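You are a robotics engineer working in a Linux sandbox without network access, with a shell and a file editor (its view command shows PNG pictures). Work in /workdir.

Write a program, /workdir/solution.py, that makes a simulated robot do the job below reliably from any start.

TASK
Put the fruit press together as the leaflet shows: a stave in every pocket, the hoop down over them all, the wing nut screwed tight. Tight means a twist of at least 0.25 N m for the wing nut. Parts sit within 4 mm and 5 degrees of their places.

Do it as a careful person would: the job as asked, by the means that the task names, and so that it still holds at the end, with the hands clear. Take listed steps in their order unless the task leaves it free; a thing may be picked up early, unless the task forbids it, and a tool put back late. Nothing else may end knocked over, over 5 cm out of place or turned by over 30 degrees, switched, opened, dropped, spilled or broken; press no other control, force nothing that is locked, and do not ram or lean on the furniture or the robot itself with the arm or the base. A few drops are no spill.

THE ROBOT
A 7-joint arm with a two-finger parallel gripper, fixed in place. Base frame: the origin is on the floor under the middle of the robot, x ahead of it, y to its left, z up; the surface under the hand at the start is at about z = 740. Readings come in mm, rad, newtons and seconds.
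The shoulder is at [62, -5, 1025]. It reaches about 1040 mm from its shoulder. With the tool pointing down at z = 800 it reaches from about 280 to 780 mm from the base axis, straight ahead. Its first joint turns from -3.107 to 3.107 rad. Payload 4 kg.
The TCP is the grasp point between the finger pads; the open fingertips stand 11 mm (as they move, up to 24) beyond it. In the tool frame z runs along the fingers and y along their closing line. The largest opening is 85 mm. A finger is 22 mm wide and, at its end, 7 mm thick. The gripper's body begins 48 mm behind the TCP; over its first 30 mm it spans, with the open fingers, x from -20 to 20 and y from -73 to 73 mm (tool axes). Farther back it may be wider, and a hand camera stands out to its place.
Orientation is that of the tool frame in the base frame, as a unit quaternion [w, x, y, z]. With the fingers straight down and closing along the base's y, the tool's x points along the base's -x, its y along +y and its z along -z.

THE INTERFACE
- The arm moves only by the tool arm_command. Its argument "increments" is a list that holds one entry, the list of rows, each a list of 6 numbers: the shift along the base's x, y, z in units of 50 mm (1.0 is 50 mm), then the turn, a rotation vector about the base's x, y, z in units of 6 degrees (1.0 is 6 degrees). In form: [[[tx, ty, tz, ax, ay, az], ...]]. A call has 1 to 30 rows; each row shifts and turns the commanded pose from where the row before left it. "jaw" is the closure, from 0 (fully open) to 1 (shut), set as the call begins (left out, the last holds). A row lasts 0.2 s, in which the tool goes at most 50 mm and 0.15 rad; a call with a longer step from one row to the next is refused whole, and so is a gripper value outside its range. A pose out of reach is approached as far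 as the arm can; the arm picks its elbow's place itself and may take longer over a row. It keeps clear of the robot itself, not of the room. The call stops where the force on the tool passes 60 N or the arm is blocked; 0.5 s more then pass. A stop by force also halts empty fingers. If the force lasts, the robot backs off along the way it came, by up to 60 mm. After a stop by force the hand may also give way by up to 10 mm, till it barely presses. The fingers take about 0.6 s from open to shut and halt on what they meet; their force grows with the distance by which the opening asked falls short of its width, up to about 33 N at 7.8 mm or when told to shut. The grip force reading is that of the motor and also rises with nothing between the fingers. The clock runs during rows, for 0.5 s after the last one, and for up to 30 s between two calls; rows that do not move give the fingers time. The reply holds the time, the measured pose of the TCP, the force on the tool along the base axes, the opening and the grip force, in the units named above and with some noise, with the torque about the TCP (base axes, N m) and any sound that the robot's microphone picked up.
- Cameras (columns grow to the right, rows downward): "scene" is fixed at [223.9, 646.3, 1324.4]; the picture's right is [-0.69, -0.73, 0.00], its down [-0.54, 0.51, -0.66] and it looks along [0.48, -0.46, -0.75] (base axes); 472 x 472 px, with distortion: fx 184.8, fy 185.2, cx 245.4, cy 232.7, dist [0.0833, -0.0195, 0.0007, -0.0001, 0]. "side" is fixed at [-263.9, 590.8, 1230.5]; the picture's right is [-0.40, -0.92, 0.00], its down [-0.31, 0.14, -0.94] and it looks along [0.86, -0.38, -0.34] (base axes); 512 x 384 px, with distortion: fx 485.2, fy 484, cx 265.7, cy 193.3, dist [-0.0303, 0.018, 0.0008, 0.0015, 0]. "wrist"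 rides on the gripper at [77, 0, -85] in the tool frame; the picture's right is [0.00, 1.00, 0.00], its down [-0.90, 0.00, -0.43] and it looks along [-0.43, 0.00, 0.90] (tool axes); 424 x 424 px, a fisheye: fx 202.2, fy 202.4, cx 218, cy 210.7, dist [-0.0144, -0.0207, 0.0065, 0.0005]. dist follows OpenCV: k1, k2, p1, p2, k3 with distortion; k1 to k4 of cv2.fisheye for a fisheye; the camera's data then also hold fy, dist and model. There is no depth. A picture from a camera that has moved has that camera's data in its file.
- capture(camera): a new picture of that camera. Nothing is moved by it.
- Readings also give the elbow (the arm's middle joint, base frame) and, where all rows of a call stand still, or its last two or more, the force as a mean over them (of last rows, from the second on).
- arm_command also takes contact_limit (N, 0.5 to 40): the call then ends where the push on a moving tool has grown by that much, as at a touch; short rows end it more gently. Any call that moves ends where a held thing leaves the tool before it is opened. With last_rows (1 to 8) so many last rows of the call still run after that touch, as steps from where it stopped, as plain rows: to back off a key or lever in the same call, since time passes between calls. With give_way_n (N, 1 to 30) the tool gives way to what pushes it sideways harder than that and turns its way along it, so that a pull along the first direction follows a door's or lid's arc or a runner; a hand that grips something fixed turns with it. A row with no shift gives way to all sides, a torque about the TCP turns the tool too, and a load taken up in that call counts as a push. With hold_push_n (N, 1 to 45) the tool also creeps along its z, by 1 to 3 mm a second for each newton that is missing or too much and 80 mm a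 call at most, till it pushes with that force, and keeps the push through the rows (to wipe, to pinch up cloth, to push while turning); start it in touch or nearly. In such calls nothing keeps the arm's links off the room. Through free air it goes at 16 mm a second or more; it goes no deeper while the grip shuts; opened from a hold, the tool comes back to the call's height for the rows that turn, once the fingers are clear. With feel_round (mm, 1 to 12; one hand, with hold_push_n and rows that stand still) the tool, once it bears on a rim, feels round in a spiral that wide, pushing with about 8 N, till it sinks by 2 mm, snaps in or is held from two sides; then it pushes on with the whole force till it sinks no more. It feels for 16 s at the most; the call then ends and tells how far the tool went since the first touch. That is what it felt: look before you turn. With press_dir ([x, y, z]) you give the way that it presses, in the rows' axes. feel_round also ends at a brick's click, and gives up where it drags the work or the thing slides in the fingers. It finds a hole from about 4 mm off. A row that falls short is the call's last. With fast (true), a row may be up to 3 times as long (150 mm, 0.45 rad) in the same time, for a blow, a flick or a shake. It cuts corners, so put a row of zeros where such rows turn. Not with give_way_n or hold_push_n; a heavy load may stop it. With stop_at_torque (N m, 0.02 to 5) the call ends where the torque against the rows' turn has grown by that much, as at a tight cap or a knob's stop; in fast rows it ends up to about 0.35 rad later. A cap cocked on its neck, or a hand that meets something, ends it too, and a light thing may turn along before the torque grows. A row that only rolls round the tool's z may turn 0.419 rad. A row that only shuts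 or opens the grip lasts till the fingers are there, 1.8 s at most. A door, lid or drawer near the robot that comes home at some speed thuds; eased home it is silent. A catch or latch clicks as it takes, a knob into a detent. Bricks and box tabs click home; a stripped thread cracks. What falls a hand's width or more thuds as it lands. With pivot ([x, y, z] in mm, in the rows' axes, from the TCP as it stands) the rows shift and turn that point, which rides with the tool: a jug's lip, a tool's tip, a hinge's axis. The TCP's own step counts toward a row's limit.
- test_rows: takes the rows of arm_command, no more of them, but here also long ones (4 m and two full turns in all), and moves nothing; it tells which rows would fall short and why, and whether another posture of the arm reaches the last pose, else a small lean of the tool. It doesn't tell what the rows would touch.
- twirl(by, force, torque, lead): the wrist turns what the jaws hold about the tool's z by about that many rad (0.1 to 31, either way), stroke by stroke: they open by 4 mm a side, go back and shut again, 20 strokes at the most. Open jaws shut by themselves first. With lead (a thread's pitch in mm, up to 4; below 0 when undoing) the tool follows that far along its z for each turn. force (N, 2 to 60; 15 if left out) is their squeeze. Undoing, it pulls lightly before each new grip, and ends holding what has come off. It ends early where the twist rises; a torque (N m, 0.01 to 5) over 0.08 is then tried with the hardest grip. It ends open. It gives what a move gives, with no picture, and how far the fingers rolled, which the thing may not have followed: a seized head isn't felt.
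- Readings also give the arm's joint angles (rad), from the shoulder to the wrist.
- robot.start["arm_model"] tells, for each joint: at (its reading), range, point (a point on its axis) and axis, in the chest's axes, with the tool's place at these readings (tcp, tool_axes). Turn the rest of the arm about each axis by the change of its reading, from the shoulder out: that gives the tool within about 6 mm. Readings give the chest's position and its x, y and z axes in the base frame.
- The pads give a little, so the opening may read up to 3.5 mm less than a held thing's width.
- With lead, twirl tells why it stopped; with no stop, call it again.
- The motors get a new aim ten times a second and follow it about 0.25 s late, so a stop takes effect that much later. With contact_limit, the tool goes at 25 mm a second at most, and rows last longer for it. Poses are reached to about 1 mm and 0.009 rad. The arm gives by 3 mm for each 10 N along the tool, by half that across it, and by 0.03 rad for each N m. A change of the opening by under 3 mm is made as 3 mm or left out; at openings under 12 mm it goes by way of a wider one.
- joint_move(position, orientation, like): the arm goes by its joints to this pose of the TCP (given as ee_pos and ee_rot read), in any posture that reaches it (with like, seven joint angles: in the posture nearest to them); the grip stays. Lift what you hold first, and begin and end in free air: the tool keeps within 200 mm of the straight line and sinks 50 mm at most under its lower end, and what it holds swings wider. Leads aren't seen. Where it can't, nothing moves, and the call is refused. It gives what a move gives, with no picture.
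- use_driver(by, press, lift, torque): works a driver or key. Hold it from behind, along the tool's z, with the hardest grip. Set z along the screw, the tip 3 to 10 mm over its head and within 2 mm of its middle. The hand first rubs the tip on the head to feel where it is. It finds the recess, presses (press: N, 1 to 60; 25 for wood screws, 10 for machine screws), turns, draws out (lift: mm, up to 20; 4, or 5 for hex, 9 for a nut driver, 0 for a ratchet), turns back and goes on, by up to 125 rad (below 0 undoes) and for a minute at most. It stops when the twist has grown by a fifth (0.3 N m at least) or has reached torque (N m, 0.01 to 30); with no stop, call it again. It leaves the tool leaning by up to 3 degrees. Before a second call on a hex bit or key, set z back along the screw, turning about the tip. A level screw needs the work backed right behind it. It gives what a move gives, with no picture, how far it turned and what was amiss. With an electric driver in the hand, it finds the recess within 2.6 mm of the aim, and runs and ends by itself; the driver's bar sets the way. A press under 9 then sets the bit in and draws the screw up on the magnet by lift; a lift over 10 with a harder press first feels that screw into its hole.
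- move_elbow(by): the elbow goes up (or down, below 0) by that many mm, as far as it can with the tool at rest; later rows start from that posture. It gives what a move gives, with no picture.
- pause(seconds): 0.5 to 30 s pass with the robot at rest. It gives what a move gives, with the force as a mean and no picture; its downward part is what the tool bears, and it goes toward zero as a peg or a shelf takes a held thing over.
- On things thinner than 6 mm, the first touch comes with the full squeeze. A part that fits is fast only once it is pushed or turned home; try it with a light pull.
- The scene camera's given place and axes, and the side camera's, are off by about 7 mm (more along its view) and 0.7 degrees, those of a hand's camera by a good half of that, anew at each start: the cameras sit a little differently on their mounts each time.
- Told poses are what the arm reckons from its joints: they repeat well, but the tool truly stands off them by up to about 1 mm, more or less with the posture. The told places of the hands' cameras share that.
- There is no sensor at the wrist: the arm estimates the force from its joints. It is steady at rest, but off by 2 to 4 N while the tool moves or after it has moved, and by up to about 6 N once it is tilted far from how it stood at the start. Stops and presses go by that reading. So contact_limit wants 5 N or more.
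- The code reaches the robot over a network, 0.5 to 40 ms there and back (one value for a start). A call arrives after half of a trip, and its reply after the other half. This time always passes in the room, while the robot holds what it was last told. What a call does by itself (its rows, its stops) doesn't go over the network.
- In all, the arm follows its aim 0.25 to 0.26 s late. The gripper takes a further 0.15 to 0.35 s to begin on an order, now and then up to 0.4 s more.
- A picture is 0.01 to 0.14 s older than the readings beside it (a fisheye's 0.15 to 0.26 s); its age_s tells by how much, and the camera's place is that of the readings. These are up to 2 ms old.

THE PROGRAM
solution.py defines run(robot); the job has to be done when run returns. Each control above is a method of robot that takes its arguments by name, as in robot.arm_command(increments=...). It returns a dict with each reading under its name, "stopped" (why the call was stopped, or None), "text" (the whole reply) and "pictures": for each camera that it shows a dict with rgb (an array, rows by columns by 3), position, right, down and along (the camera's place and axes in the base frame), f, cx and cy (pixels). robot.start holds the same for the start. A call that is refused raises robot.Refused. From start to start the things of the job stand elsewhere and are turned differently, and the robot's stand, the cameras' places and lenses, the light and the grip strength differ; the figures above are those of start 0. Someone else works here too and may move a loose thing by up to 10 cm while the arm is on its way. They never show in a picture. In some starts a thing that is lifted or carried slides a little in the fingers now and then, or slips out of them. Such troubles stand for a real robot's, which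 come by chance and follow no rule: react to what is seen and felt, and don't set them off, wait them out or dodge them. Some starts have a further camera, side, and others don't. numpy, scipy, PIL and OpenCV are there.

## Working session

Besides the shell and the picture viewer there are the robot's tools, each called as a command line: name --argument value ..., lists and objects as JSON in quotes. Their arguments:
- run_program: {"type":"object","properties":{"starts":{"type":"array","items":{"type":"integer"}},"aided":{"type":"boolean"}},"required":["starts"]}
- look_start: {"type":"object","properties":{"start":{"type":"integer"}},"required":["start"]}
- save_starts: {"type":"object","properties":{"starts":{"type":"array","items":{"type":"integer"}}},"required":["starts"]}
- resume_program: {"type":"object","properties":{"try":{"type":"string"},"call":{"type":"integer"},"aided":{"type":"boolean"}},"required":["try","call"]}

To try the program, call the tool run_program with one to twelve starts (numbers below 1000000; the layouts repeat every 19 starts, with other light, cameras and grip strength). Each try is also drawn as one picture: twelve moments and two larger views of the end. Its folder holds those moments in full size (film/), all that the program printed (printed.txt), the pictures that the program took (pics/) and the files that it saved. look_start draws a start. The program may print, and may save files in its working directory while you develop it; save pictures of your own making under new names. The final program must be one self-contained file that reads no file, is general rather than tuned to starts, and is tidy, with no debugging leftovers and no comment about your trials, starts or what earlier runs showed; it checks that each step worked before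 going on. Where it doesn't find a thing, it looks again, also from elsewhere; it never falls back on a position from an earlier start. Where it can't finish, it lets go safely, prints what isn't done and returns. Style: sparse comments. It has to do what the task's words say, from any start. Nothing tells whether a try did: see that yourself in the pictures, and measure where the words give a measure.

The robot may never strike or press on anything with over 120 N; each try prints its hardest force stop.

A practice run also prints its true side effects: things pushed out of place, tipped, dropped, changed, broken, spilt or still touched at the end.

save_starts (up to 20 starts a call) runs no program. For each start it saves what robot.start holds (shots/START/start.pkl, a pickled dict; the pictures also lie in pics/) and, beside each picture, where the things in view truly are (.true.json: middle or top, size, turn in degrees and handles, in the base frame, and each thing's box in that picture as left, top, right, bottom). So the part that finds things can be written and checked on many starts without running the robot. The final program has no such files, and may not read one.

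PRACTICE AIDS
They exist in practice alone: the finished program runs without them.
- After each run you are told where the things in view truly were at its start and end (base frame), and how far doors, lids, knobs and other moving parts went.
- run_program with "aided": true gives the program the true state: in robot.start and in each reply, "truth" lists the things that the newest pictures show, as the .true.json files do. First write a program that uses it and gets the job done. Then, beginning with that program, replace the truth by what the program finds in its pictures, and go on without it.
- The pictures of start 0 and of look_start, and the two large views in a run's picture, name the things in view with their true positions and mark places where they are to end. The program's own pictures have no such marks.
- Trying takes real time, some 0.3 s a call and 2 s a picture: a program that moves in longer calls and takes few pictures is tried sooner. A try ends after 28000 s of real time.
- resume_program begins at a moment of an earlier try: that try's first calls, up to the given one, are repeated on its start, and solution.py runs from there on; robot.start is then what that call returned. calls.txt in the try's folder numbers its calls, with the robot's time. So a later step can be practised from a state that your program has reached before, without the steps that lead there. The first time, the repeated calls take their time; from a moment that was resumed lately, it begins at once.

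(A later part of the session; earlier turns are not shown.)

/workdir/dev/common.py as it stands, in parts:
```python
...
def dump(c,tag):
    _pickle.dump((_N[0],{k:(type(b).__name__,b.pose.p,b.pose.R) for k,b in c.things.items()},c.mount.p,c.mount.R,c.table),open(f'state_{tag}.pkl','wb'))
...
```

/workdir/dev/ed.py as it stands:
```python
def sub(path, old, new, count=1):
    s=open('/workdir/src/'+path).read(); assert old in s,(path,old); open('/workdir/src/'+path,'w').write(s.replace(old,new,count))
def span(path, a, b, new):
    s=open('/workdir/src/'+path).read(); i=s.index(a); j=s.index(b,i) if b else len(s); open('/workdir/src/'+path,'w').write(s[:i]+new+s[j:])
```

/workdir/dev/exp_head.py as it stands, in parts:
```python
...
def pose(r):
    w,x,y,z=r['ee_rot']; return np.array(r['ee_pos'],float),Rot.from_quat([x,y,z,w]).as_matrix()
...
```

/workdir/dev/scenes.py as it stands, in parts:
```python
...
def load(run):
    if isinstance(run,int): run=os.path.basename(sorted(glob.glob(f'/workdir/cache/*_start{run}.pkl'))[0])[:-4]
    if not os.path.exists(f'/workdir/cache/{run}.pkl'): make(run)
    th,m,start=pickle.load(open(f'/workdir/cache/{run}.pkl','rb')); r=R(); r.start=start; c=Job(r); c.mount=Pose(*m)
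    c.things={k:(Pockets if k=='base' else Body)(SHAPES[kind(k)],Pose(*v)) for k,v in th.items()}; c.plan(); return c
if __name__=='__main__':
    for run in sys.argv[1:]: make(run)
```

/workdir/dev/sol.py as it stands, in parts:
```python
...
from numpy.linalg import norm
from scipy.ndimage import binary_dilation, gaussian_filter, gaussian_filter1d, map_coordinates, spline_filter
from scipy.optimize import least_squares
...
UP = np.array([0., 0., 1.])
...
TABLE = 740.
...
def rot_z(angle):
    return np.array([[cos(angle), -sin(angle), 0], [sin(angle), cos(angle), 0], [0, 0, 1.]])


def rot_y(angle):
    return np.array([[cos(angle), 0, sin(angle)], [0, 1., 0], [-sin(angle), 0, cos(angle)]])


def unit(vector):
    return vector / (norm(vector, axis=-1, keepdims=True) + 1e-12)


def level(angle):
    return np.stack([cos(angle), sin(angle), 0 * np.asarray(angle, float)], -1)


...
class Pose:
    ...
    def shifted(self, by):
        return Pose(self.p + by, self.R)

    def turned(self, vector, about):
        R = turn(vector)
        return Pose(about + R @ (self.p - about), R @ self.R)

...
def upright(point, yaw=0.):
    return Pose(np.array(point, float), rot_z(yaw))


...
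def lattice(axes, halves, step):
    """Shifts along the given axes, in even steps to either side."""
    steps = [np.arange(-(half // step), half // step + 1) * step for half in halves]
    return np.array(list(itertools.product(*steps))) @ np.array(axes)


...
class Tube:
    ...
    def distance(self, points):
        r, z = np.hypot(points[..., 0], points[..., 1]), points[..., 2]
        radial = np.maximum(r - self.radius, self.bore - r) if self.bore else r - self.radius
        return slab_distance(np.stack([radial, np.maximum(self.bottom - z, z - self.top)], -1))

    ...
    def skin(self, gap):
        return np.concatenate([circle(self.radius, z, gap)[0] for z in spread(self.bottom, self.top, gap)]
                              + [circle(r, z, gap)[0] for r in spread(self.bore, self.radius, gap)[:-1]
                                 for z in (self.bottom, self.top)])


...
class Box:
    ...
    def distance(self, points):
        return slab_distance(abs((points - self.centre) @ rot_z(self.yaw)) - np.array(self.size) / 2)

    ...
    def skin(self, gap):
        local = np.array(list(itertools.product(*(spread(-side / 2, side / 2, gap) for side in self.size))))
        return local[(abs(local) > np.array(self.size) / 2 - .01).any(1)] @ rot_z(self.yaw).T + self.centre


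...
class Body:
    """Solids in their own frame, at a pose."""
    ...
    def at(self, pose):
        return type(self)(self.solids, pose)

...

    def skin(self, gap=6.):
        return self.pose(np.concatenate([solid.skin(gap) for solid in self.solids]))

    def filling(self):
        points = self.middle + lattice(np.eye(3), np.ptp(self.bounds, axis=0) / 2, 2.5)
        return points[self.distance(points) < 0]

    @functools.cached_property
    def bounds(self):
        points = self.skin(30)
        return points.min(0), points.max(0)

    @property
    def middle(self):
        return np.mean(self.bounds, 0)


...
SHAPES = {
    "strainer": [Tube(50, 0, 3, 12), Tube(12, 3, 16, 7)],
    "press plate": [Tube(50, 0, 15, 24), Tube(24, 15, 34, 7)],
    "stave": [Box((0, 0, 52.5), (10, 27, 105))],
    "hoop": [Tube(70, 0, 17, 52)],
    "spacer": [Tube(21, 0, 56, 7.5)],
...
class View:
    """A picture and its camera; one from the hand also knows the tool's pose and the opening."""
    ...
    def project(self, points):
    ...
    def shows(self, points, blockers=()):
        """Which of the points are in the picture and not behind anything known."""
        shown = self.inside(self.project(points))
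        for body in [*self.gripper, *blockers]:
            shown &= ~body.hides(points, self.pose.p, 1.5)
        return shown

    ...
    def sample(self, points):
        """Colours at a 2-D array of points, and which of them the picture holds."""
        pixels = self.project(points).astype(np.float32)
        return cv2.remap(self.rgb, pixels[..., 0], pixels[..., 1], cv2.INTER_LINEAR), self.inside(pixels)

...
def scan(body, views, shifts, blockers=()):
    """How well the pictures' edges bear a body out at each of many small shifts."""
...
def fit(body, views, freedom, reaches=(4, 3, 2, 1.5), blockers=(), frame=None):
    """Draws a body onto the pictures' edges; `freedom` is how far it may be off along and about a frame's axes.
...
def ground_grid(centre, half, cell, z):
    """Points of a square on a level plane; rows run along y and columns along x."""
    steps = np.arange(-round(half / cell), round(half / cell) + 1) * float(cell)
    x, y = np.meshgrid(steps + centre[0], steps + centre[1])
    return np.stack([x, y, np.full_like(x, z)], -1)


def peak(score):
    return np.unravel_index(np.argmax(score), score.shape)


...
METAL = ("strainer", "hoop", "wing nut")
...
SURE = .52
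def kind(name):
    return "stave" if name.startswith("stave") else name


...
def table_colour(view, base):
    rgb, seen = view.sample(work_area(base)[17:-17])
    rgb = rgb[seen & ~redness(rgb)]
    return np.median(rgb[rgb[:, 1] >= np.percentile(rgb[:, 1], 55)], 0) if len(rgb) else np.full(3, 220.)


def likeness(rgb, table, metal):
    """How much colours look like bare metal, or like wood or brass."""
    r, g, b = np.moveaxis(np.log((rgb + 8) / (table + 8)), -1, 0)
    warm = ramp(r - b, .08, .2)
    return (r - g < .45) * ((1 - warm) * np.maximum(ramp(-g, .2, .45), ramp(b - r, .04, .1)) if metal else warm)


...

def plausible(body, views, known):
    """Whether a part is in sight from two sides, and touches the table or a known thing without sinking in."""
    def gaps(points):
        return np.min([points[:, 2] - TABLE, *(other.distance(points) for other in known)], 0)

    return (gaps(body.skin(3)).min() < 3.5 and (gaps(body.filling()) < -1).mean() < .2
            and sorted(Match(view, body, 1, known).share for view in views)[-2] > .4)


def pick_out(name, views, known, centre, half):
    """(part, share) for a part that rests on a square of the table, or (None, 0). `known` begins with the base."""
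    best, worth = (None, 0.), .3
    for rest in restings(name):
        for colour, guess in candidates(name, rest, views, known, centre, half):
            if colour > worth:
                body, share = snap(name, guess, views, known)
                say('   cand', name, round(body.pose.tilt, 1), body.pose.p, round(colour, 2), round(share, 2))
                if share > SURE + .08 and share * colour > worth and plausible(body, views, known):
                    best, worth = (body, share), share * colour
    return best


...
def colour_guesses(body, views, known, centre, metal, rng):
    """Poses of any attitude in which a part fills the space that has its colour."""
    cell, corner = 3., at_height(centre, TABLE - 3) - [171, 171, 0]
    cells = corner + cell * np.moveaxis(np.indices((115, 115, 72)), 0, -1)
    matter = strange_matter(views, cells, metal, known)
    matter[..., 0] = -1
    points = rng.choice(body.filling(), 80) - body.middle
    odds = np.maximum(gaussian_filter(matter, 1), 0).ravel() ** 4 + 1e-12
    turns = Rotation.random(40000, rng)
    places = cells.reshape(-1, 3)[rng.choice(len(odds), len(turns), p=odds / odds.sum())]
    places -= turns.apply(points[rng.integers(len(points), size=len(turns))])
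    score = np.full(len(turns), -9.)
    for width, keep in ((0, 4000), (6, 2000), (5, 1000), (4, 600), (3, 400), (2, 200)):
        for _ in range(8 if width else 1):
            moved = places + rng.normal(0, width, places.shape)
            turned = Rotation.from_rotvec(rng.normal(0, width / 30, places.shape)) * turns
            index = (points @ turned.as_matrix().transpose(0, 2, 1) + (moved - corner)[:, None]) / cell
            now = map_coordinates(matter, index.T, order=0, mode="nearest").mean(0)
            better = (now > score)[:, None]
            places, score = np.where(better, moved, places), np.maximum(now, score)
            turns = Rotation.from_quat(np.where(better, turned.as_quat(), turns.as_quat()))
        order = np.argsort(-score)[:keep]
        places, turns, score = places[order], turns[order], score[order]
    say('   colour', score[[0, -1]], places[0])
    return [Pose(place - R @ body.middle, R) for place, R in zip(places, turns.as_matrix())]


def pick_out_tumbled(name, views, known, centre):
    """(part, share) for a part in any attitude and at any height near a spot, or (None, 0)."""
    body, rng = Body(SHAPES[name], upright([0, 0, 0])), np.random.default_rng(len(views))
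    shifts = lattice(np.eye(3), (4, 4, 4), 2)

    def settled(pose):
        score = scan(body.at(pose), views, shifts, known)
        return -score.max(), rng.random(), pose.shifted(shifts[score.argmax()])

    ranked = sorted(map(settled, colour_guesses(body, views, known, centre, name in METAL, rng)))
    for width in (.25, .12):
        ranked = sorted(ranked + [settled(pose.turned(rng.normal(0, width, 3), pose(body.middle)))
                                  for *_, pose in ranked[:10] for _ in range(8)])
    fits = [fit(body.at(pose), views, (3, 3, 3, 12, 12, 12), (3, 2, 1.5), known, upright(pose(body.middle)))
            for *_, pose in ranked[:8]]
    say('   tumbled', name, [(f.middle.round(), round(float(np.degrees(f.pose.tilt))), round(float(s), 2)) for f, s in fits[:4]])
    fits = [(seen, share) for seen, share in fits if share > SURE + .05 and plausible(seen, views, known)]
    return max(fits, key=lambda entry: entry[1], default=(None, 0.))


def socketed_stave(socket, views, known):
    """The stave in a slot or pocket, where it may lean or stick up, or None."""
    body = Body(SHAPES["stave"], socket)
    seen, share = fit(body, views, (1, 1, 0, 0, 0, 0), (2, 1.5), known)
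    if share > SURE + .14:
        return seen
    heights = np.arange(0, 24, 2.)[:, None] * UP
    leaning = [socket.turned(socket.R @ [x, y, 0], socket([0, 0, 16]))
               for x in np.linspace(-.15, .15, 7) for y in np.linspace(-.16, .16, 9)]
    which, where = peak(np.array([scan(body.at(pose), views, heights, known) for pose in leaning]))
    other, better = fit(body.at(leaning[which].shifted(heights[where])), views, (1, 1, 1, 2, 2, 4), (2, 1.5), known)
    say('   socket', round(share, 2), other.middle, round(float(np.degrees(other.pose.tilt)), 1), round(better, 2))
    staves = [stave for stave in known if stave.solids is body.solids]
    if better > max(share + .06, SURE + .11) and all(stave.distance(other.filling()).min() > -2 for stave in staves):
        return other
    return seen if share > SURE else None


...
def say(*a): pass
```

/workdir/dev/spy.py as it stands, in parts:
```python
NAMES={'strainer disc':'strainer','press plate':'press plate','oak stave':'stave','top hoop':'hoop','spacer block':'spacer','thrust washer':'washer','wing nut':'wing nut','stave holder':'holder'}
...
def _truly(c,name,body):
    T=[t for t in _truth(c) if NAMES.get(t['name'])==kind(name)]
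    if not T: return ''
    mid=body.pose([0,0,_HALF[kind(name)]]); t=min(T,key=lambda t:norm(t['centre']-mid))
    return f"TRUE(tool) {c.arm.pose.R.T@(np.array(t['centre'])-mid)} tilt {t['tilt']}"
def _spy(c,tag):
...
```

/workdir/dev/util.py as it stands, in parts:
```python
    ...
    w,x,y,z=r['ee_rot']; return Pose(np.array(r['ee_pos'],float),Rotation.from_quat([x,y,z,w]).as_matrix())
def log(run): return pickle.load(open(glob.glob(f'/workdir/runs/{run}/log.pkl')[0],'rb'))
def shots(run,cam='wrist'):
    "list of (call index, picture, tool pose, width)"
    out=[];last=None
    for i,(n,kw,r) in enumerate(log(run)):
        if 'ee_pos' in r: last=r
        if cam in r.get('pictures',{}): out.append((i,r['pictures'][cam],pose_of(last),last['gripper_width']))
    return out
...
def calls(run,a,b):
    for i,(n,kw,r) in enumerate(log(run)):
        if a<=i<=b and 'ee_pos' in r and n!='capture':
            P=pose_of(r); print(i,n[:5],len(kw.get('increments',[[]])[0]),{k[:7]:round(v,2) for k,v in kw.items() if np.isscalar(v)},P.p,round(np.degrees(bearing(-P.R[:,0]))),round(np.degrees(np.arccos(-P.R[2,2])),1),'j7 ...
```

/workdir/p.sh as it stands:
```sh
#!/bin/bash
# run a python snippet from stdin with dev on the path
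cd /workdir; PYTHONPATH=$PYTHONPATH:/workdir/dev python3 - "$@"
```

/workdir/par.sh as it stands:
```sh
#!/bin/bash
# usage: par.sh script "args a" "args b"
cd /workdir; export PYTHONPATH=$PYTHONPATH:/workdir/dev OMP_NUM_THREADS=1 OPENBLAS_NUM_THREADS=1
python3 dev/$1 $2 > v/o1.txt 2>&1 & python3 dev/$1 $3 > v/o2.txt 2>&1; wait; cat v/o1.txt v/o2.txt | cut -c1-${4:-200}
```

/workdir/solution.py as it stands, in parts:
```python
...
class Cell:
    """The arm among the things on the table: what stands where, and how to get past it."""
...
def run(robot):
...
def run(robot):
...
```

```bash
cd /workdir; for s in 38 40 42 44 46 49 51 53; do echo "== $s"; grep -E "DROPPED|truth|noted stave|aside|TROUBLE.*(met|no way|blocked|force|place)|FAILED" runs/018_start$s/notes.txt | sed -e "s/'oak stave', //g; s/\.0//g; s/ tcp .*//; s/TRUE(tool)//" | cut -c1-150 | awk '{k=$2 $3; if (++c[k]<=7) print}' | head -26; done
```

```text
== 38
[104] DROPPED stave [4035 390.83 926.9 ] 42 22
[106]    truth [([389, 460, 745], 90, -140), ([377, 389, 801], 6, -37), ([415, 366, 800], 0, -37)]
[126]   noted stave astray 9 [389.84 4609 745.  ] 90  [ 0.84 -0.13 -05] tilt 90
[126] stave astray 9 aside to stave in slot 6 [450.42 339.41 748.  ] 0
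[189] DROPPED stave [662.28 291.36 926.38] 200 25
[191]    truth [([377, 388, 801], 6, -37), ([528, 351, 745], 90, 150)]
[220]   noted stave astray 9 [528.17 351.69 745.  ] 90  [-0.57  0.43 -08] tilt 90
[220] stave astray 9 aside to stave [777.39 -87.24 744.37] 90
[255]   noted stave astray 9 [724.48 -87.46 745.  ] 90  [ 0.45  0.46 -0.34] tilt 90
[255] stave astray 9 aside to stave in slot 6 [450.1  339.27 748.  ] 0
[317] DROPPED stave [442.97 348.66 967.48] 36 14
[319]    truth [([418, 353, 775], 90, 70)]
[339]   noted stave astray 9 [550.27 209.67 755.82] 97  [-118.99   60.81  -78.38] tilt 0
[374] DROPPED stave [490.99 293.54 926.4 ] 48 10
[376]    truth [([488, 278, 769], 71, -37), ([418, 354, 775], 90, 71)]
[396]   noted stave astray 8 [487.13 277.79 768.57] 108  [ 0.7   0.53 -0.46] tilt 71
[396] stave astray 8 aside to stave [724.89 -34.74 752.87] 90
[431]   noted stave astray 8 [727.27 -87.35 753.5 ] 90  [ 1.4   0.53 -0.24] tilt 90
[471] DROPPED stave [356.29 348.95 966.7 ] 48 16
[473]    truth [([298, 414, 783], 90, -146), ([341, 340, 801], 5, -37), ([418, 354, 775], 90, 70)]
[493]   noted stave astray 8 [298.1  413.56 782.78] 89  [ 0.28 -0.12 -0.41] tilt 90
[548] DROPPED stave [485.43 265.99 926.52] 100 22
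[550]    truth []
[638] TROUBLE stave in pocket 10 the arm stopped: stopped in row 2: the arm was blocked (hand on something outside); the commanded pose is now the mea
[640]    truth []
[642] TROUBLE stave in pocket 10 the arm stopped: stopped in row 7: the arm was blocked (hand on something outside); the commanded pose is now the mea
== 40
[105] DROPPED stave [409.56 420.34 926.8 ] 96 27
[107]    truth [([347, 500, 753], 90, -150)]
[127]   noted stave astray 9 [347.19 500.39 753.5 ] 90  [ 0.18 -0.32  0.55] tilt 90
[127] stave astray 9 aside to stave [557.4  132.58 752.73] 90
[162]   noted stave astray 9 [557.77  79.81 753.5 ] 90  [ 0.34 -0.84  0.36] tilt 90
[162] stave astray 9 aside to stave [557.4  132.58 752.73] 90
[196]   noted stave astray 9 [556.97  79.13 753.5 ] 90  [ 0.61 -15  0.21] tilt 90
[196] stave astray 9 aside to stave [557.4  132.58 752.73] 90
[230]   noted stave astray 9 [556.44  79.55 753.5 ] 90  [ 0.79 -0.33  0.13] tilt 90
[230] stave astray 9 aside to stave [557.4  132.58 752.73] 90
[264]   noted stave astray 9 [557.93  80.25 753.5 ] 90  [ 0.27 -0.27  0.41] tilt 90
[264] stave astray 9 aside to stave [557.4  132.58 752.73] 90
[298]   noted stave astray 9 [557.97  79.21 753.5 ] 90  [ 0.29 -0.22  0.41] tilt 90
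[298] stave astray 9 aside to stave [557.4  132.58 752.73] 90
[332]   noted stave astray 9 [556.68  79.22 753.5 ] 90  [ 06 -0.35  0.53] tilt 90
[332] stave astray 9 aside to stave [557.4  132.58 752.73] 90
[484] FAILED too many setbacks at the stave in pocket 6
== 42
[105] DROPPED stave [464.42 446.65 926.5 ] 15 20
[107]    truth [([458, 441, 800], 0, -8), ([382, 485, 783], 90, -121)]
[204] DROPPED stave [485.94 3698 926.8 ] 221 19
[206]    truth [([514, 348, 837], 90, -76), ([382, 485, 783], 90, -122)]
[260] TROUBLE stave in pocket 7 the arm stopped: stopped in row 4: the force on the tool changed by as much as was asked; the commanded pose now lies 
[262]    truth [([486, 370, 900], 1, 9), ([513, 349, 837], 82, -79), ([382, 485, 783], 90, -103), ('press plate', [495, 311, 826], 4, -153)]
[404] DROPPED stave [438.27 320.73 925.7 ] 183 11
[406]    truth [([318, 311, 753], 90, 86), ([454, 352, 823], 0, 45), ([586, 416, 745], 90, 171), ([382, 484, 783], 90, 60)]
[435]   noted stave astray 7 [318.54 312.54 753.5 ] 90  [-0.86  0.99  1.1 ] tilt 90
[435] stave astray 7 aside to stave [570.49  84.83 752.75] 90
[471]   noted stave astray 7 [570.49  31.8  753.5 ] 90  [-16 -09  02] tilt 90
[540]   noted stave astray 8 [5857 416.86 745.  ] 90  [-15 -0.4   0.57] tilt 90
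[540] stave astray 8 aside to stave [622.99  32.33 744.25] 90
[576]   noted stave astray 8 [570.17  31.68 745.  ] 90  [-12 -0.61 -0.65] tilt 90
[576] stave astray 8 aside to stave in slot 3 [3706 454.65 748.  ] 0
[643] DROPPED stave [451.14 294.9  926.6 ] 104 25
[645]    truth []
[674]   noted stave astray 8 [303.7  345.98 753.5 ] 90 
[752] FAILED the stave is not to be found
== 44
[82] DROPPED stave [651.7  361.19 886.44] 120 18
[84]    truth [([637, 459, 745], 90, -17)]
[114]   noted stave astray 9 [637.66 458.15 745.  ] 90  [-0.42 -0.97  0.19] tilt 90
[114] stave astray 9 aside to stave [667.51  71.99 744.2 ] 90
[149]   noted stave astray 9 [6159  71.65 745.  ] 90  [-0.2  0.3  0. ] tilt 90
[149] stave astray 9 aside to stave in slot 6 [513.48 467.68 748.  ] 0
[211] DROPPED stave [632.3  380.65 9247] 105 30
[213]    truth []
[242]   noted stave astray 9 [653.3  450.23 745.  ] 90 
[276] DROPPED stave [437.74 488.52 964.7 ] 24 11
[278]    truth []
[298]   noted stave astray 8 [652.94 449.84 745.  ] 90 
[333] DROPPED stave [590.73 375.31 926.2 ] 55 18
[335]    truth []
[364]   noted stave astray 7 [653.53 450.91 742.25] 90 
[398] DROPPED stave [643.41 287.62 965.89] 228 19
[400]    truth []
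[429]   noted stave astray 6 [652.87 449.56 745.  ] 90 
[464] DROPPED stave [430.71 435.38 926.4 ] 34 27
[466]    truth []
[486]   noted stave astray 5 [413.53 571.36 7433] 89 
[486] stave astray 5 aside to stave in slot 1 [488.66 4132 748.  ] 0
[550] FAILED no way to take the stave
== 46
[83] DROPPED stave [595.78 178.72 885.7 ] 26 18
[85]    truth [([557, 135, 753], 90, -23)]
[105]   noted stave astray 9 [556.86 135.64 753.5 ] 90  [-0.59  03  0.57] tilt 90
[139] DROPPED stave [588.85 129.62 926.3 ] 102 22
[141]    truth [([577, 148, 793], 1, -106), ([557, 135, 753], 90, -21)]
[161]   noted stave astray 8 [576.27 148.19 790.36] 179  [-0.83 -0.18 -1.6 ] tilt 0
[196] DROPPED stave [622.11  91.64 925.7 ] 64 19
[198]    truth [([557, 135, 753], 90, -23), ([600, 224, 745], 90, -1)]
[228]   noted stave astray 8 [556.12 134.12 753.5 ] 90  [0.11 1.29 0.35] tilt 90
[262] DROPPED stave [5557  82.21 966.8 ] 15 14
[264]    truth [([555, 136, 753], 90, -18), ([600, 224, 745], 90, -1), ([623, 165, 750], 90, -47)]
[284]   noted stave astray 7 [623.4  164.58 745.  ] 90  [-0.92  23 -4.51] tilt 90
[284] stave astray 7 aside to stave in slot 1 [554.5  249.65 748.  ] 0
[290] TROUBLE stave in pocket 4 the fingers met something
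[292]    truth [([555, 136, 753], 90, -18), ([600, 224, 745], 90, -1), ([623, 165, 750], 90, -47)]
[311]   noted stave astray 7 [5548 136.74 753.5 ] 90  [-0.97  0.71  0.45] tilt 90
[346] DROPPED stave [6209  78.22 926.4 ] 265 18
[348]    truth [([650, 175, 755], 90, 38), ([555, 136, 753], 90, -18), ([599, 225, 745], 90, -2), ([624, 163, 745], 90, -43)]
[377]   noted stave astray 6 [5541 135.39 753.5 ] 90  [-0.15  1.21  0.35] tilt 90
[411] DROPPED stave [554.46  13.61 966.5 ] 48 29
[413]    truth [([650, 175, 755], 90, 38), ([524, -109, 745], 90, -173), ([555, 136, 753], 90, -18), ([599, 225, 745], 90, -2), ([624, 163, 745], 90, 
[442]   noted stave astray 5 [ 523.85 -107.53  745.  ] 90  [-1.27 -0.34  0.66] tilt 90
[481] FAILED no way to take the stave
== 49
[124] DROPPED stave [583.84 316.3  926.7 ] 118 27
[126]    truth [([610, 391, 745], 90, -49)]
[155]   noted stave astray 9 [6093 389.38 744.51] 91  [-0.22 -1.86 -0.55] tilt 90
[155] stave astray 9 aside to stave [596.61   1.3  744.28] 90
[193]   noted stave astray 9 [544.15   1.27 745.  ] 90  [-0.17  0.73 -01] tilt 90
[193] stave astray 9 aside to stave [596.61   1.3  744.28] 90
[228]   noted stave astray 9 [543.91   1.1  745.  ] 90  [ 03 -0.13  04] tilt 90
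[228] stave astray 9 aside to stave in slot 10 [441.71 561.58 748.  ] 0
[238] TROUBLE stave in pocket 6 no way to set the stave down
[240]    truth [([544, 2, 796], 90, 90)]
[266]   noted stave astray 9 [544.93   1.46 745.  ] 90  [-0.26  0.47  0.1 ] tilt 90
[266] stave astray 9 aside to stave [596.61   1.3  744.28] 90
[301]   noted stave astray 9 [544.57   1.44 745.  ] 90  [-08  0.75 -0.24] tilt 90
[301] stave astray 9 aside to stave [596.61   1.3  744.28] 90
[336]   noted stave astray 9 [544.67   0.86 745.  ] 90  [-0.29 -0.12  0.16] tilt 90
[336] stave astray 9 aside to stave in slot 10 [441.2 561.3 748. ] 0
[346] TROUBLE stave in pocket 6 no way to set the stave down
[348]    truth [([544, 1, 795], 90, 90)]
[374]   noted stave astray 9 [543.84   0.92 745.  ] 90  [ 0.64  0.4  -0.38] tilt 90
[374] stave astray 9 aside to stave in slot 10 [441.74 561.41 748.  ] 0
[384] TROUBLE stave in pocket 6 no way to set the stave down
[386]    truth [([543, 1, 795], 90, 90)]
[422] TROUBLE stave in pocket 6 no way to set the stave down
[424]    truth [([544, 1, 795], 90, 89)]
[460] TROUBLE stave in pocket 6 no way to set the stave down
[462]    truth [([543, 2, 795], 90, 90)]
== 51
[253] DROPPED stave [541.69 160.9  926.6 ] 73 22
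[255]    truth [([558, 188, 793], 0, -68)]
[284]   noted stave astray 9 [557.98 188.51 792.5 ] 0  [-0.24 -0.32  0.59] tilt 0
[318] DROPPED stave [582.12 196.96 966.3 ] 19 14
[320]    truth [([534, 176, 745], 90, -68)]
[340]   noted stave astray 9 [534.35 176.79 745.  ] 90  [-0.63 -0.58  08] tilt 90
[340] FAILED no way to take the stave
== 53
[81] spacer aside to spacer [ 385.84 -4841  738.82] 0
[186] DROPPED stave [ 533.36 -349.37  926.3 ] 83 30
[188]    truth [([534, -486, 745], 90, -123)]
[217]   noted stave astray 9 [ 533.99 -485.65  742.34] 90  [-14  17 -2.23] tilt 90
[277] DROPPED stave [ 500.8  -2446  966.22] 181 11
[279]    truth [([534, -486, 745], 90, -123), ([575, -185, 745], 90, -89)]
[299]   noted stave astray 8 [ 573.6  -185.24  745.  ] 90  [ 0.55 -1.24 -0.43] tilt 90
[299] stave astray 8 aside to stave [ 5065 -649.18  743.82] 90
[334]   noted stave astray 8 [ 534.5  -486.32  745.  ] 90  [ 06  0.53 -0.25] tilt 90
[334] stave astray 8 aside to stave in slot 1 [ 4173 -224.76  748.  ] 0
[420] DROPPED stave [ 570.16 -271.22  926.4 ] 182 27
[422]    truth [([510, -281, 795], 90, -53), ([455, -651, 745], 90, -126)]
[463]   noted stave astray 8 [ 508.83 -279.81  796.2 ] 90  [-0.43 -1.74  11] tilt 90
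[505] FAILED no way to take the stave
```

```bash
cd /workdir; ./p.sh <<'E'
from util import *
calls('018_start38',626,646)
L=log('018_start38')
for i in (634,636,637,638,642): 
    r=L[i][2]
    if 'elbow' in r: print(i,r['elbow'],np.round(r['joint angles'],2))
E
ls runs/018_start38/film | head -20
```

```text
627 joint 0 {} [375.5 354.9 971.2] -168 28.8 j7 -0.92 [-0.5  0.1 -0.1] [ 0.08 -0.41  0.04] 17.5 
628 arm_c 3 {} [375.4 354.7 971.3] -168 28.6 j7 -0.92 [-0.6  0.   0.2] [ 0.1  -0.4   0.03] 17.5 
630 arm_c 2 {'jaw': 0.74} [375.4 354.7 971.2] -168 28.6 j7 -0.92 [-0.6  0.   0. ] [ 0.11 -0.42  0.03] 22.0 
631 joint 0 {} [579.4 249.6 957.7] -13 54.0 j7 0.8 [1.2 0.8 1.1] [-0.07  0.16  0.1 ] 21.5 
632 arm_c 3 {} [579.5 249.7 958.1] -13 54.0 j7 0.8 [1.3 0.7 1.1] [-0.06  0.15  0.11] 21.5 
634 arm_c 1 {} [579.5 249.7 958. ] -13 54.0 j7 0.8 [1.2 0.8 1.1] [-0.05  0.16  0.1 ] 21.5 
635 arm_c 14 {'contact': 9} [623.7 242.1 925.2] -13 54.0 j7 0.73 [-1.3  0.5  3. ] [-0.1   0.27  0.3 ] 21.5 
636 arm_c 2 {'jaw': 1.0} [623.7 242.8 925.2] -12 53.9 j7 0.75 [0.5 1.6 5.2] [-0.61  0.94  0.05] 11.5 
637 arm_c 2 {} [623.7 242.8 925.2] -12 53.9 j7 0.75 [0.2 1.1 0.9] [-0.67  0.9   0.1 ] 11.5 
638 arm_c 2 {} [624.8 243.2 926.1] -9 50.9 j7 0.92 [ 2.9  2.5 -0.4] [-0.1   0.33  0.04] 11.5 stopped in row 2: the arm was blocked (hand on something out
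639 pause 0 {'seconds': 1.0} [624.8 243.2 926.1] -9 50.9 j7 0.92 [ 2.5  2.4 -0.2] [0.07 0.24 0.24] 11.5 
641 arm_c 2 {'jaw': 1.0} [624.8 243.2 926.1] -9 50.9 j7 0.92 [ 2.5  2.4 -0.2] [0.08 0.24 0.22] 11.5 
642 arm_c 7 {} [625.9 243.3 927.8] -7 46.3 j7 1.19 [ 1.2  2.1 -1.7] [0.47 0.35 0.27] 11.5 stopped in row 7: the arm was blocked (hand on something out
643 pause 0 {'seconds': 1.0} [625.9 243.4 927.8] -7 46.4 j7 1.19 [ 1.4  1.4 -2.4] [0.53 0.21 0.27] 11.5 
645 arm_c 2 {'jaw': 1.0} [625.9 243.4 927.8] -7 46.4 j7 1.19 [ 1.9  2.  -2.7] [ 0.58 -0.22  0.08] 11.5 
646 arm_c 3 {} [626.8 243.6 929. ] -4 42.4 j7 1.43 [ 2.   1.7 -0.7] [0.33 0.07 0.09] 12.0 stopped in row 3: the arm was blocked (hand on something out
634 [210.0, 143.0, 1391.1] [ 0.79  0.52 -0.03  1.98  1.59  0.74  0.8 ]
636 [248.1, 160.0, 1366.0] [ 0.73  0.62 -0.    1.91  1.7   0.69  0.75]
637 [248.1, 160.0, 1366.0] [ 0.73  0.62 -0.    1.91  1.7   0.69  0.75]
638 [247.9, 150.8, 1370.0] [ 0.7   0.61 -0.02  1.87  1.58  0.65  0.92]
642 [252.8, 138.1, 1372.0] [ 0.64  0.6  -0.07  1.8   1.37  0.65  1.19]
00_0s.png
01_47s.png
02_122s.png
03_177s.png
04_246s.png
05_361s.png
06_494s.png
07_687s.png
08_958s.png
09_1122s.png
10_1316s.png
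11_1528s.png
```

View /workdir/runs/018_start38/film.png

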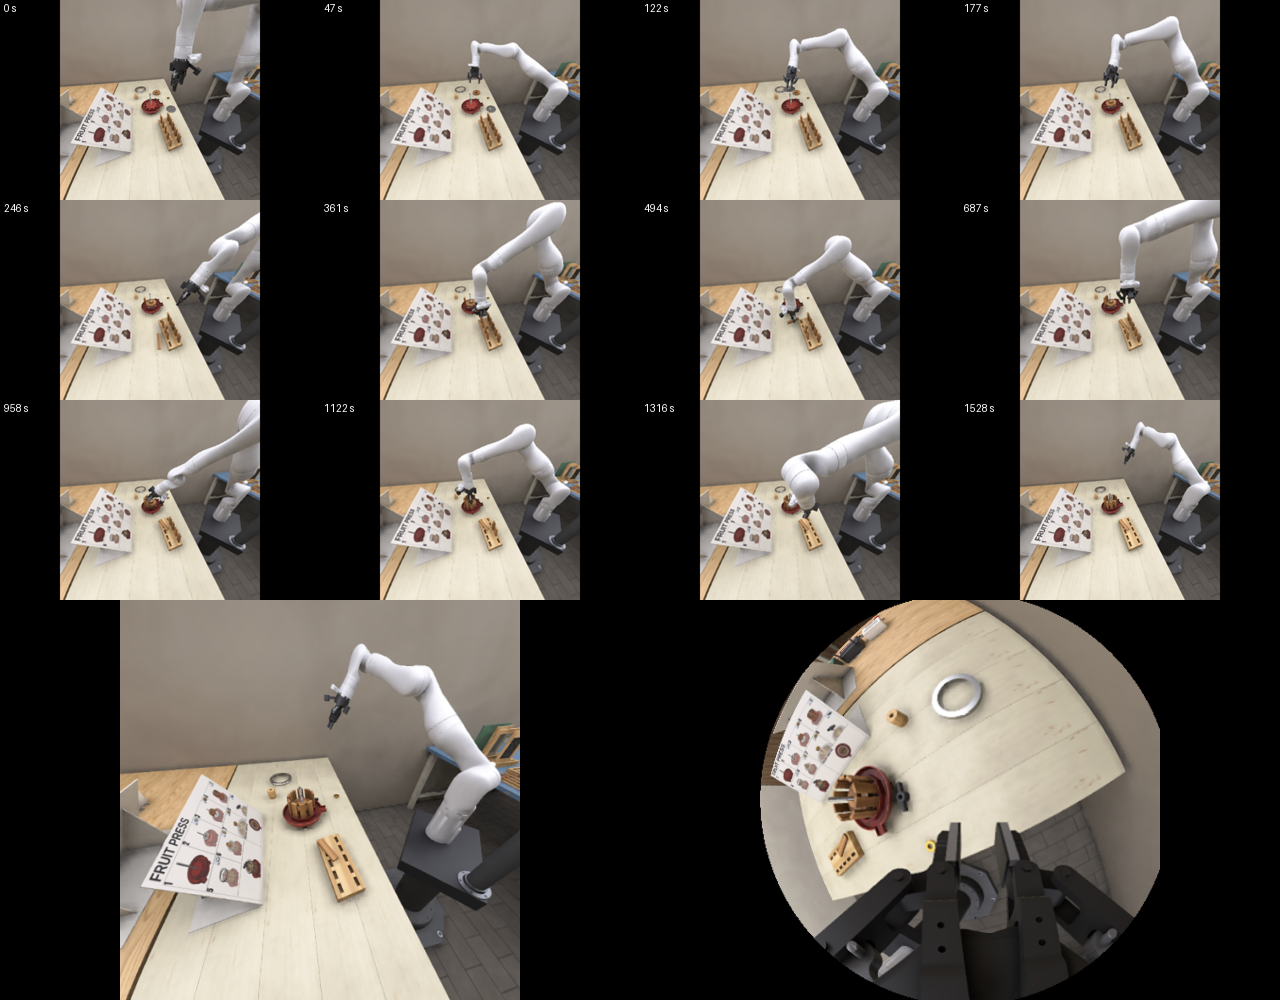

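```bash
cd /workdir; cp solution.py bak/sol_018.py; cat >> dev/spy.py <<'E'
_note=Cell.note; _CASES=[]
def _noting(c,name,views,centre,half,tumbled=False):
    if tumbled and hasattr(c.robot,'log'):
        idx={id(r['pictures']['wrist']):i for i,(n,kw,r) in enumerate(c.robot.log) if 'wrist' in r.get('pictures',{})}
        _CASES.append((name,centre,[idx[id(v.picture)] for v in views],{k:(v.pose.p,v.pose.R) for k,v in c.things.items()},(c.mount.p,c.mount.R)))
        import pickle; pickle.dump(_CASES,open('cases.pkl','wb'))
    return _note(c,name,views,centre,half,tumbled)
Cell.note=_noting
E
cat > dev/replay.py <<'E'
import sys,os,pickle,shutil
src=open('/workdir/bak/sol_018.py').read(); hook=open('/workdir/dev/spy.py').read(); hook=hook[hook.index('_note=Cell.note'):]
for s in sys.argv[1:]:
    d=f'/workdir/runs/018_start{s}'; L=pickle.load(open(d+'/log.pkl','rb')); os.makedirs(f'/tmp/rp{s}',exist_ok=True); os.chdir(f'/tmp/rp{s}')
    class Ref(Exception): pass
    class R:
        Refused=Ref; start=L[0][2]; k=0
        def __getattr__(self,name):
            def call(**kw):
                R.k+=1; n,_,r=L[R.k]; assert n==name,(R.k,n,name)
                if 'refused' in r: raise Ref(r['refused'])
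                return r
            return call
    import types; m=types.ModuleType('m'); sys.modules['m']=m; exec(src+'\n'+hook,m.__dict__); m.run(R()); shutil.copy('cases.pkl',d); print(s,R.k,len(L),flush=True)
E
./par.sh replay.py "38 44 49 51 40" "42 46 53" | grep -E "^[0-9]|EXC|Assert"
```

```text
Still running in the background as job /tmp/bash_jobs.1000/b6b16d451fde (pid 6349).
```

```bash
cd /workdir; cat v/o1.txt v/o2.txt | cut -c1-120 | grep -E "^[0-9]|EXC|Assert"; ./p.sh <<'E'
from ed import *
span('f_parts.py','def plausible','def pick_out(','''def supported(body, known, slack=0.):
    """Whether a part touches the table or a known thing, and sinks into none of them."""
    def gaps(points):
        return np.min([points[:, 2] - TABLE, *(other.distance(points) for other in known)], 0)

    return gaps(body.skin(4)).min() < 3.5 + slack and (gaps(body.filling[::5]) < -1 - slack).mean() < .2


def plausible(name, body, views, known):
    """Whether a part is supported, and shows in its colour from two sides."""
    points, shares = body.filling[::5], []
    for view in views:
        like = likeness(view.sample(points[None])[0][0], table_colour(view, known[0]), name in METAL)
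        shares.append((like * view.shows(points, known)).mean())
    say('      colours', np.round(shares, 2))
    return sorted(shares)[-2] > .3 and supported(body, known)


''')
sub('f_parts.py','plausible(body, views, known):\n                    best','plausible(name, body, views, known):\n                    best')
sub('b_solids.py','    def filling(self):','    @functools.cached_property\n    def filling(self):')
sub('f_parts.py','rng.choice(body.filling(), 80)','rng.choice(body.filling, 80)')
sub('f_parts.py','other.filling()','other.filling')
span('f_parts.py','def pick_out_tumbled','def socketed_stave','''def grain(view, points, known):
    """The edges that nothing known explains, on a level grid, as vectors at twice their normal's angle."""
    rgb, seen = view.sample(points)
    gx, gy = (cv2.Sobel(cv2.GaussianBlur(rgb, (0, 0), .8), -1, *order, scale=1 / 8) for order in ((1, 0), (0, 1)))
    double, strength = np.stack([gx * gx - gy * gy, 2 * gx * gy], -1).sum(2), np.sqrt((gx * gx + gy * gy).sum(2))
    pixels = view.project(points).astype(np.float32)
    seen &= cv2.remap(known, pixels[..., 0], pixels[..., 1], cv2.INTER_NEAREST) == 0
    return unit(double) * (seen * strength / (strength + 4))[..., None]


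def outline_guesses(views, known, centre):
    """Poses of a lying stave whose top face the pictures outline, at any height; wood on wood shows no other way."""
    masks = [np.zeros(view.rgb.shape[:2], np.uint8) for view in views]
    for view, mask in zip(views, masks):
        for body in known:
            points, tangents = body.edges(view.pose.p)
            shown = view.shows(body.pose(points), [other for other in known if other is not body])
            ends = view.project(body.pose(points[shown, None] + tangents[shown, None] * [[-4], [4]]))
            cv2.polylines(mask, ends.round().astype(np.int32), False, 1, 3)
    local, patterns = ground_grid((0, 0), 57, 1.5, 0), []
    for yaw, (roll, wide) in itertools.product(np.arange(0, pi, pi / 36), ((0, 13.5), (pi / 2, 5))):
        along, across = abs(local @ level(yaw)), abs(local @ level(yaw + pi / 2))
        sides = np.exp(-((across - wide) / 1.8) ** 2) * (along < 52.5)
        ends = np.exp(-((along - 52.5) / 1.8) ** 2) * (across < wide)
        patterns.append((yaw, rot_z(yaw) @ rot_y(pi / 2) @ rot_z(roll), 18.5 - wide, (ends - sides) / (ends + sides).sum()))
    guesses = []
    for z in np.arange(TABLE + 10, TABLE + 150, 3):
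        points = ground_grid(centre, 180, 1.5, z)
        edges = sum(grain(view, points, mask) for view, mask in zip(views, masks)).astype(np.float32)
        free = np.min([body.distance(points[::3, ::3] - 5 * UP) for body in known], 0) > 1
        for yaw, R, deep, pattern in patterns:
            score = cv2.filter2D(edges @ np.float32([cos(2 * yaw), sin(2 * yaw)]), -1, pattern.astype(np.float32))
            score = maximum_filter(score, 3)[::3, ::3] * free
            middle = points[::3, ::3][peak(score)] - deep * UP
            guesses.append((score.max(), Pose(middle - R @ [0, 0, 52.5], R)))
    return [pose for _, pose in sorted(guesses, key=lambda guess: -guess[0])[:120]]


def pick_out_tumbled(name, views, known, centre):
    """(part, share) for a part in any attitude and at any height near a spot, or (None, 0)."""
    body, rng = Body(SHAPES[name], upright([0, 0, 0])), np.random.default_rng(len(views))
    shifts = lattice(np.eye(3), (4, 4, 4), 2)

    def settled(poses):
        for pose in poses:
            if supported(body.at(pose), known, 5):
                score = scan(body.at(pose), views, shifts, known)
                yield -score.max(), rng.random(), pose.shifted(shifts[score.argmax()])

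    guesses = colour_guesses(body, views, known, centre, name in METAL, rng)
    ranked = sorted(settled(guesses + (outline_guesses(views, known, centre) if name == "stave" else [])))
    for width in (.25, .12):
        ranked = sorted([*ranked, *settled(pose.turned(rng.normal(0, width, 3), pose(body.middle))
                                           for *_, pose in ranked[:10] * 8)])
    fits = [fit(body.at(pose), views, (3, 3, 3, 12, 12, 12), (3, 2, 1.5), known, upright(pose(body.middle)))
            for *_, pose in ranked[:8]]
    say('   tumbled', name, [(f.middle.round(), round(float(np.degrees(f.pose.tilt))), round(float(s), 2)) for f, s in fits[:4]])
    fits = [(seen, share) for seen, share in fits if share > SURE + .05 and plausible(name, seen, views, known)]
    return max(fits, key=lambda entry: entry[1], default=(None, 0.))


''')
sub('a_basics.py','map_coordinates, spline_filter','map_coordinates, maximum_filter, spline_filter')
E
./build.sh dev/spy.py dev/fault.py dev/record.py; cat > dev/t7.py <<'E'
from util import *
import sol,time,sys,os
def cases(run):
    L=log(run); S={i:(p,t,w) for i,p,t,w in shots(run)}
    for name,centre,idx,th,m in pickle.load(open(f'/workdir/runs/{run}/cases.pkl','rb')):
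        V=[View(*S[i],Pose(*m)) for i in idx]
        things={k:(Pockets if k=='base' else Body)(SHAPES[kind(k)],Pose(*v)) for k,v in th.items()}
        T=[]
        for i in idx[::-1]:
            tr=L[i][2].get('truth',[]); tr=tr['things'] if isinstance(tr,dict) else tr
            T+=[t for t in tr if NAMES.get(t['name'])==name and all(norm(np.subtract(t['centre'],u['centre']))>4 for u in T)]
        T=[t for t in T if all(norm(b.middle-t['centre'])>4 for k,b in things.items() if kind(k)==name)]
        yield name,centre,idx,V,things,T
if __name__=='__main__':
    for a in sys.argv[1:]:
        run,*only=a.split(':')
        for name,centre,idx,V,things,T in cases(run):
            if name=='holder' or (only and str(idx[-1]) not in only): continue
            T=[t for t in T if norm((t['centre']-centre)[:2])<230]
            if not only and T and all(t['centre'][2]<754 for t in T): continue
            t0=time.time(); body,share=pick_out_tumbled(name,V,list(things.values()),centre)
            print(run[-2:],idx[-1],len(V),name,'->',body and (body.middle.round().tolist(),round(np.degrees(body.pose.tilt))),round(share,2),'| true',[(t['centre'],t['tilt']) for t in T],round(time.time()-t0),flush=True)
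E
```

```text
38 726 727
44 551 552
49 543 544
51 341 342
40 485 486
42 753 754
46 482 483
53 506 507
```

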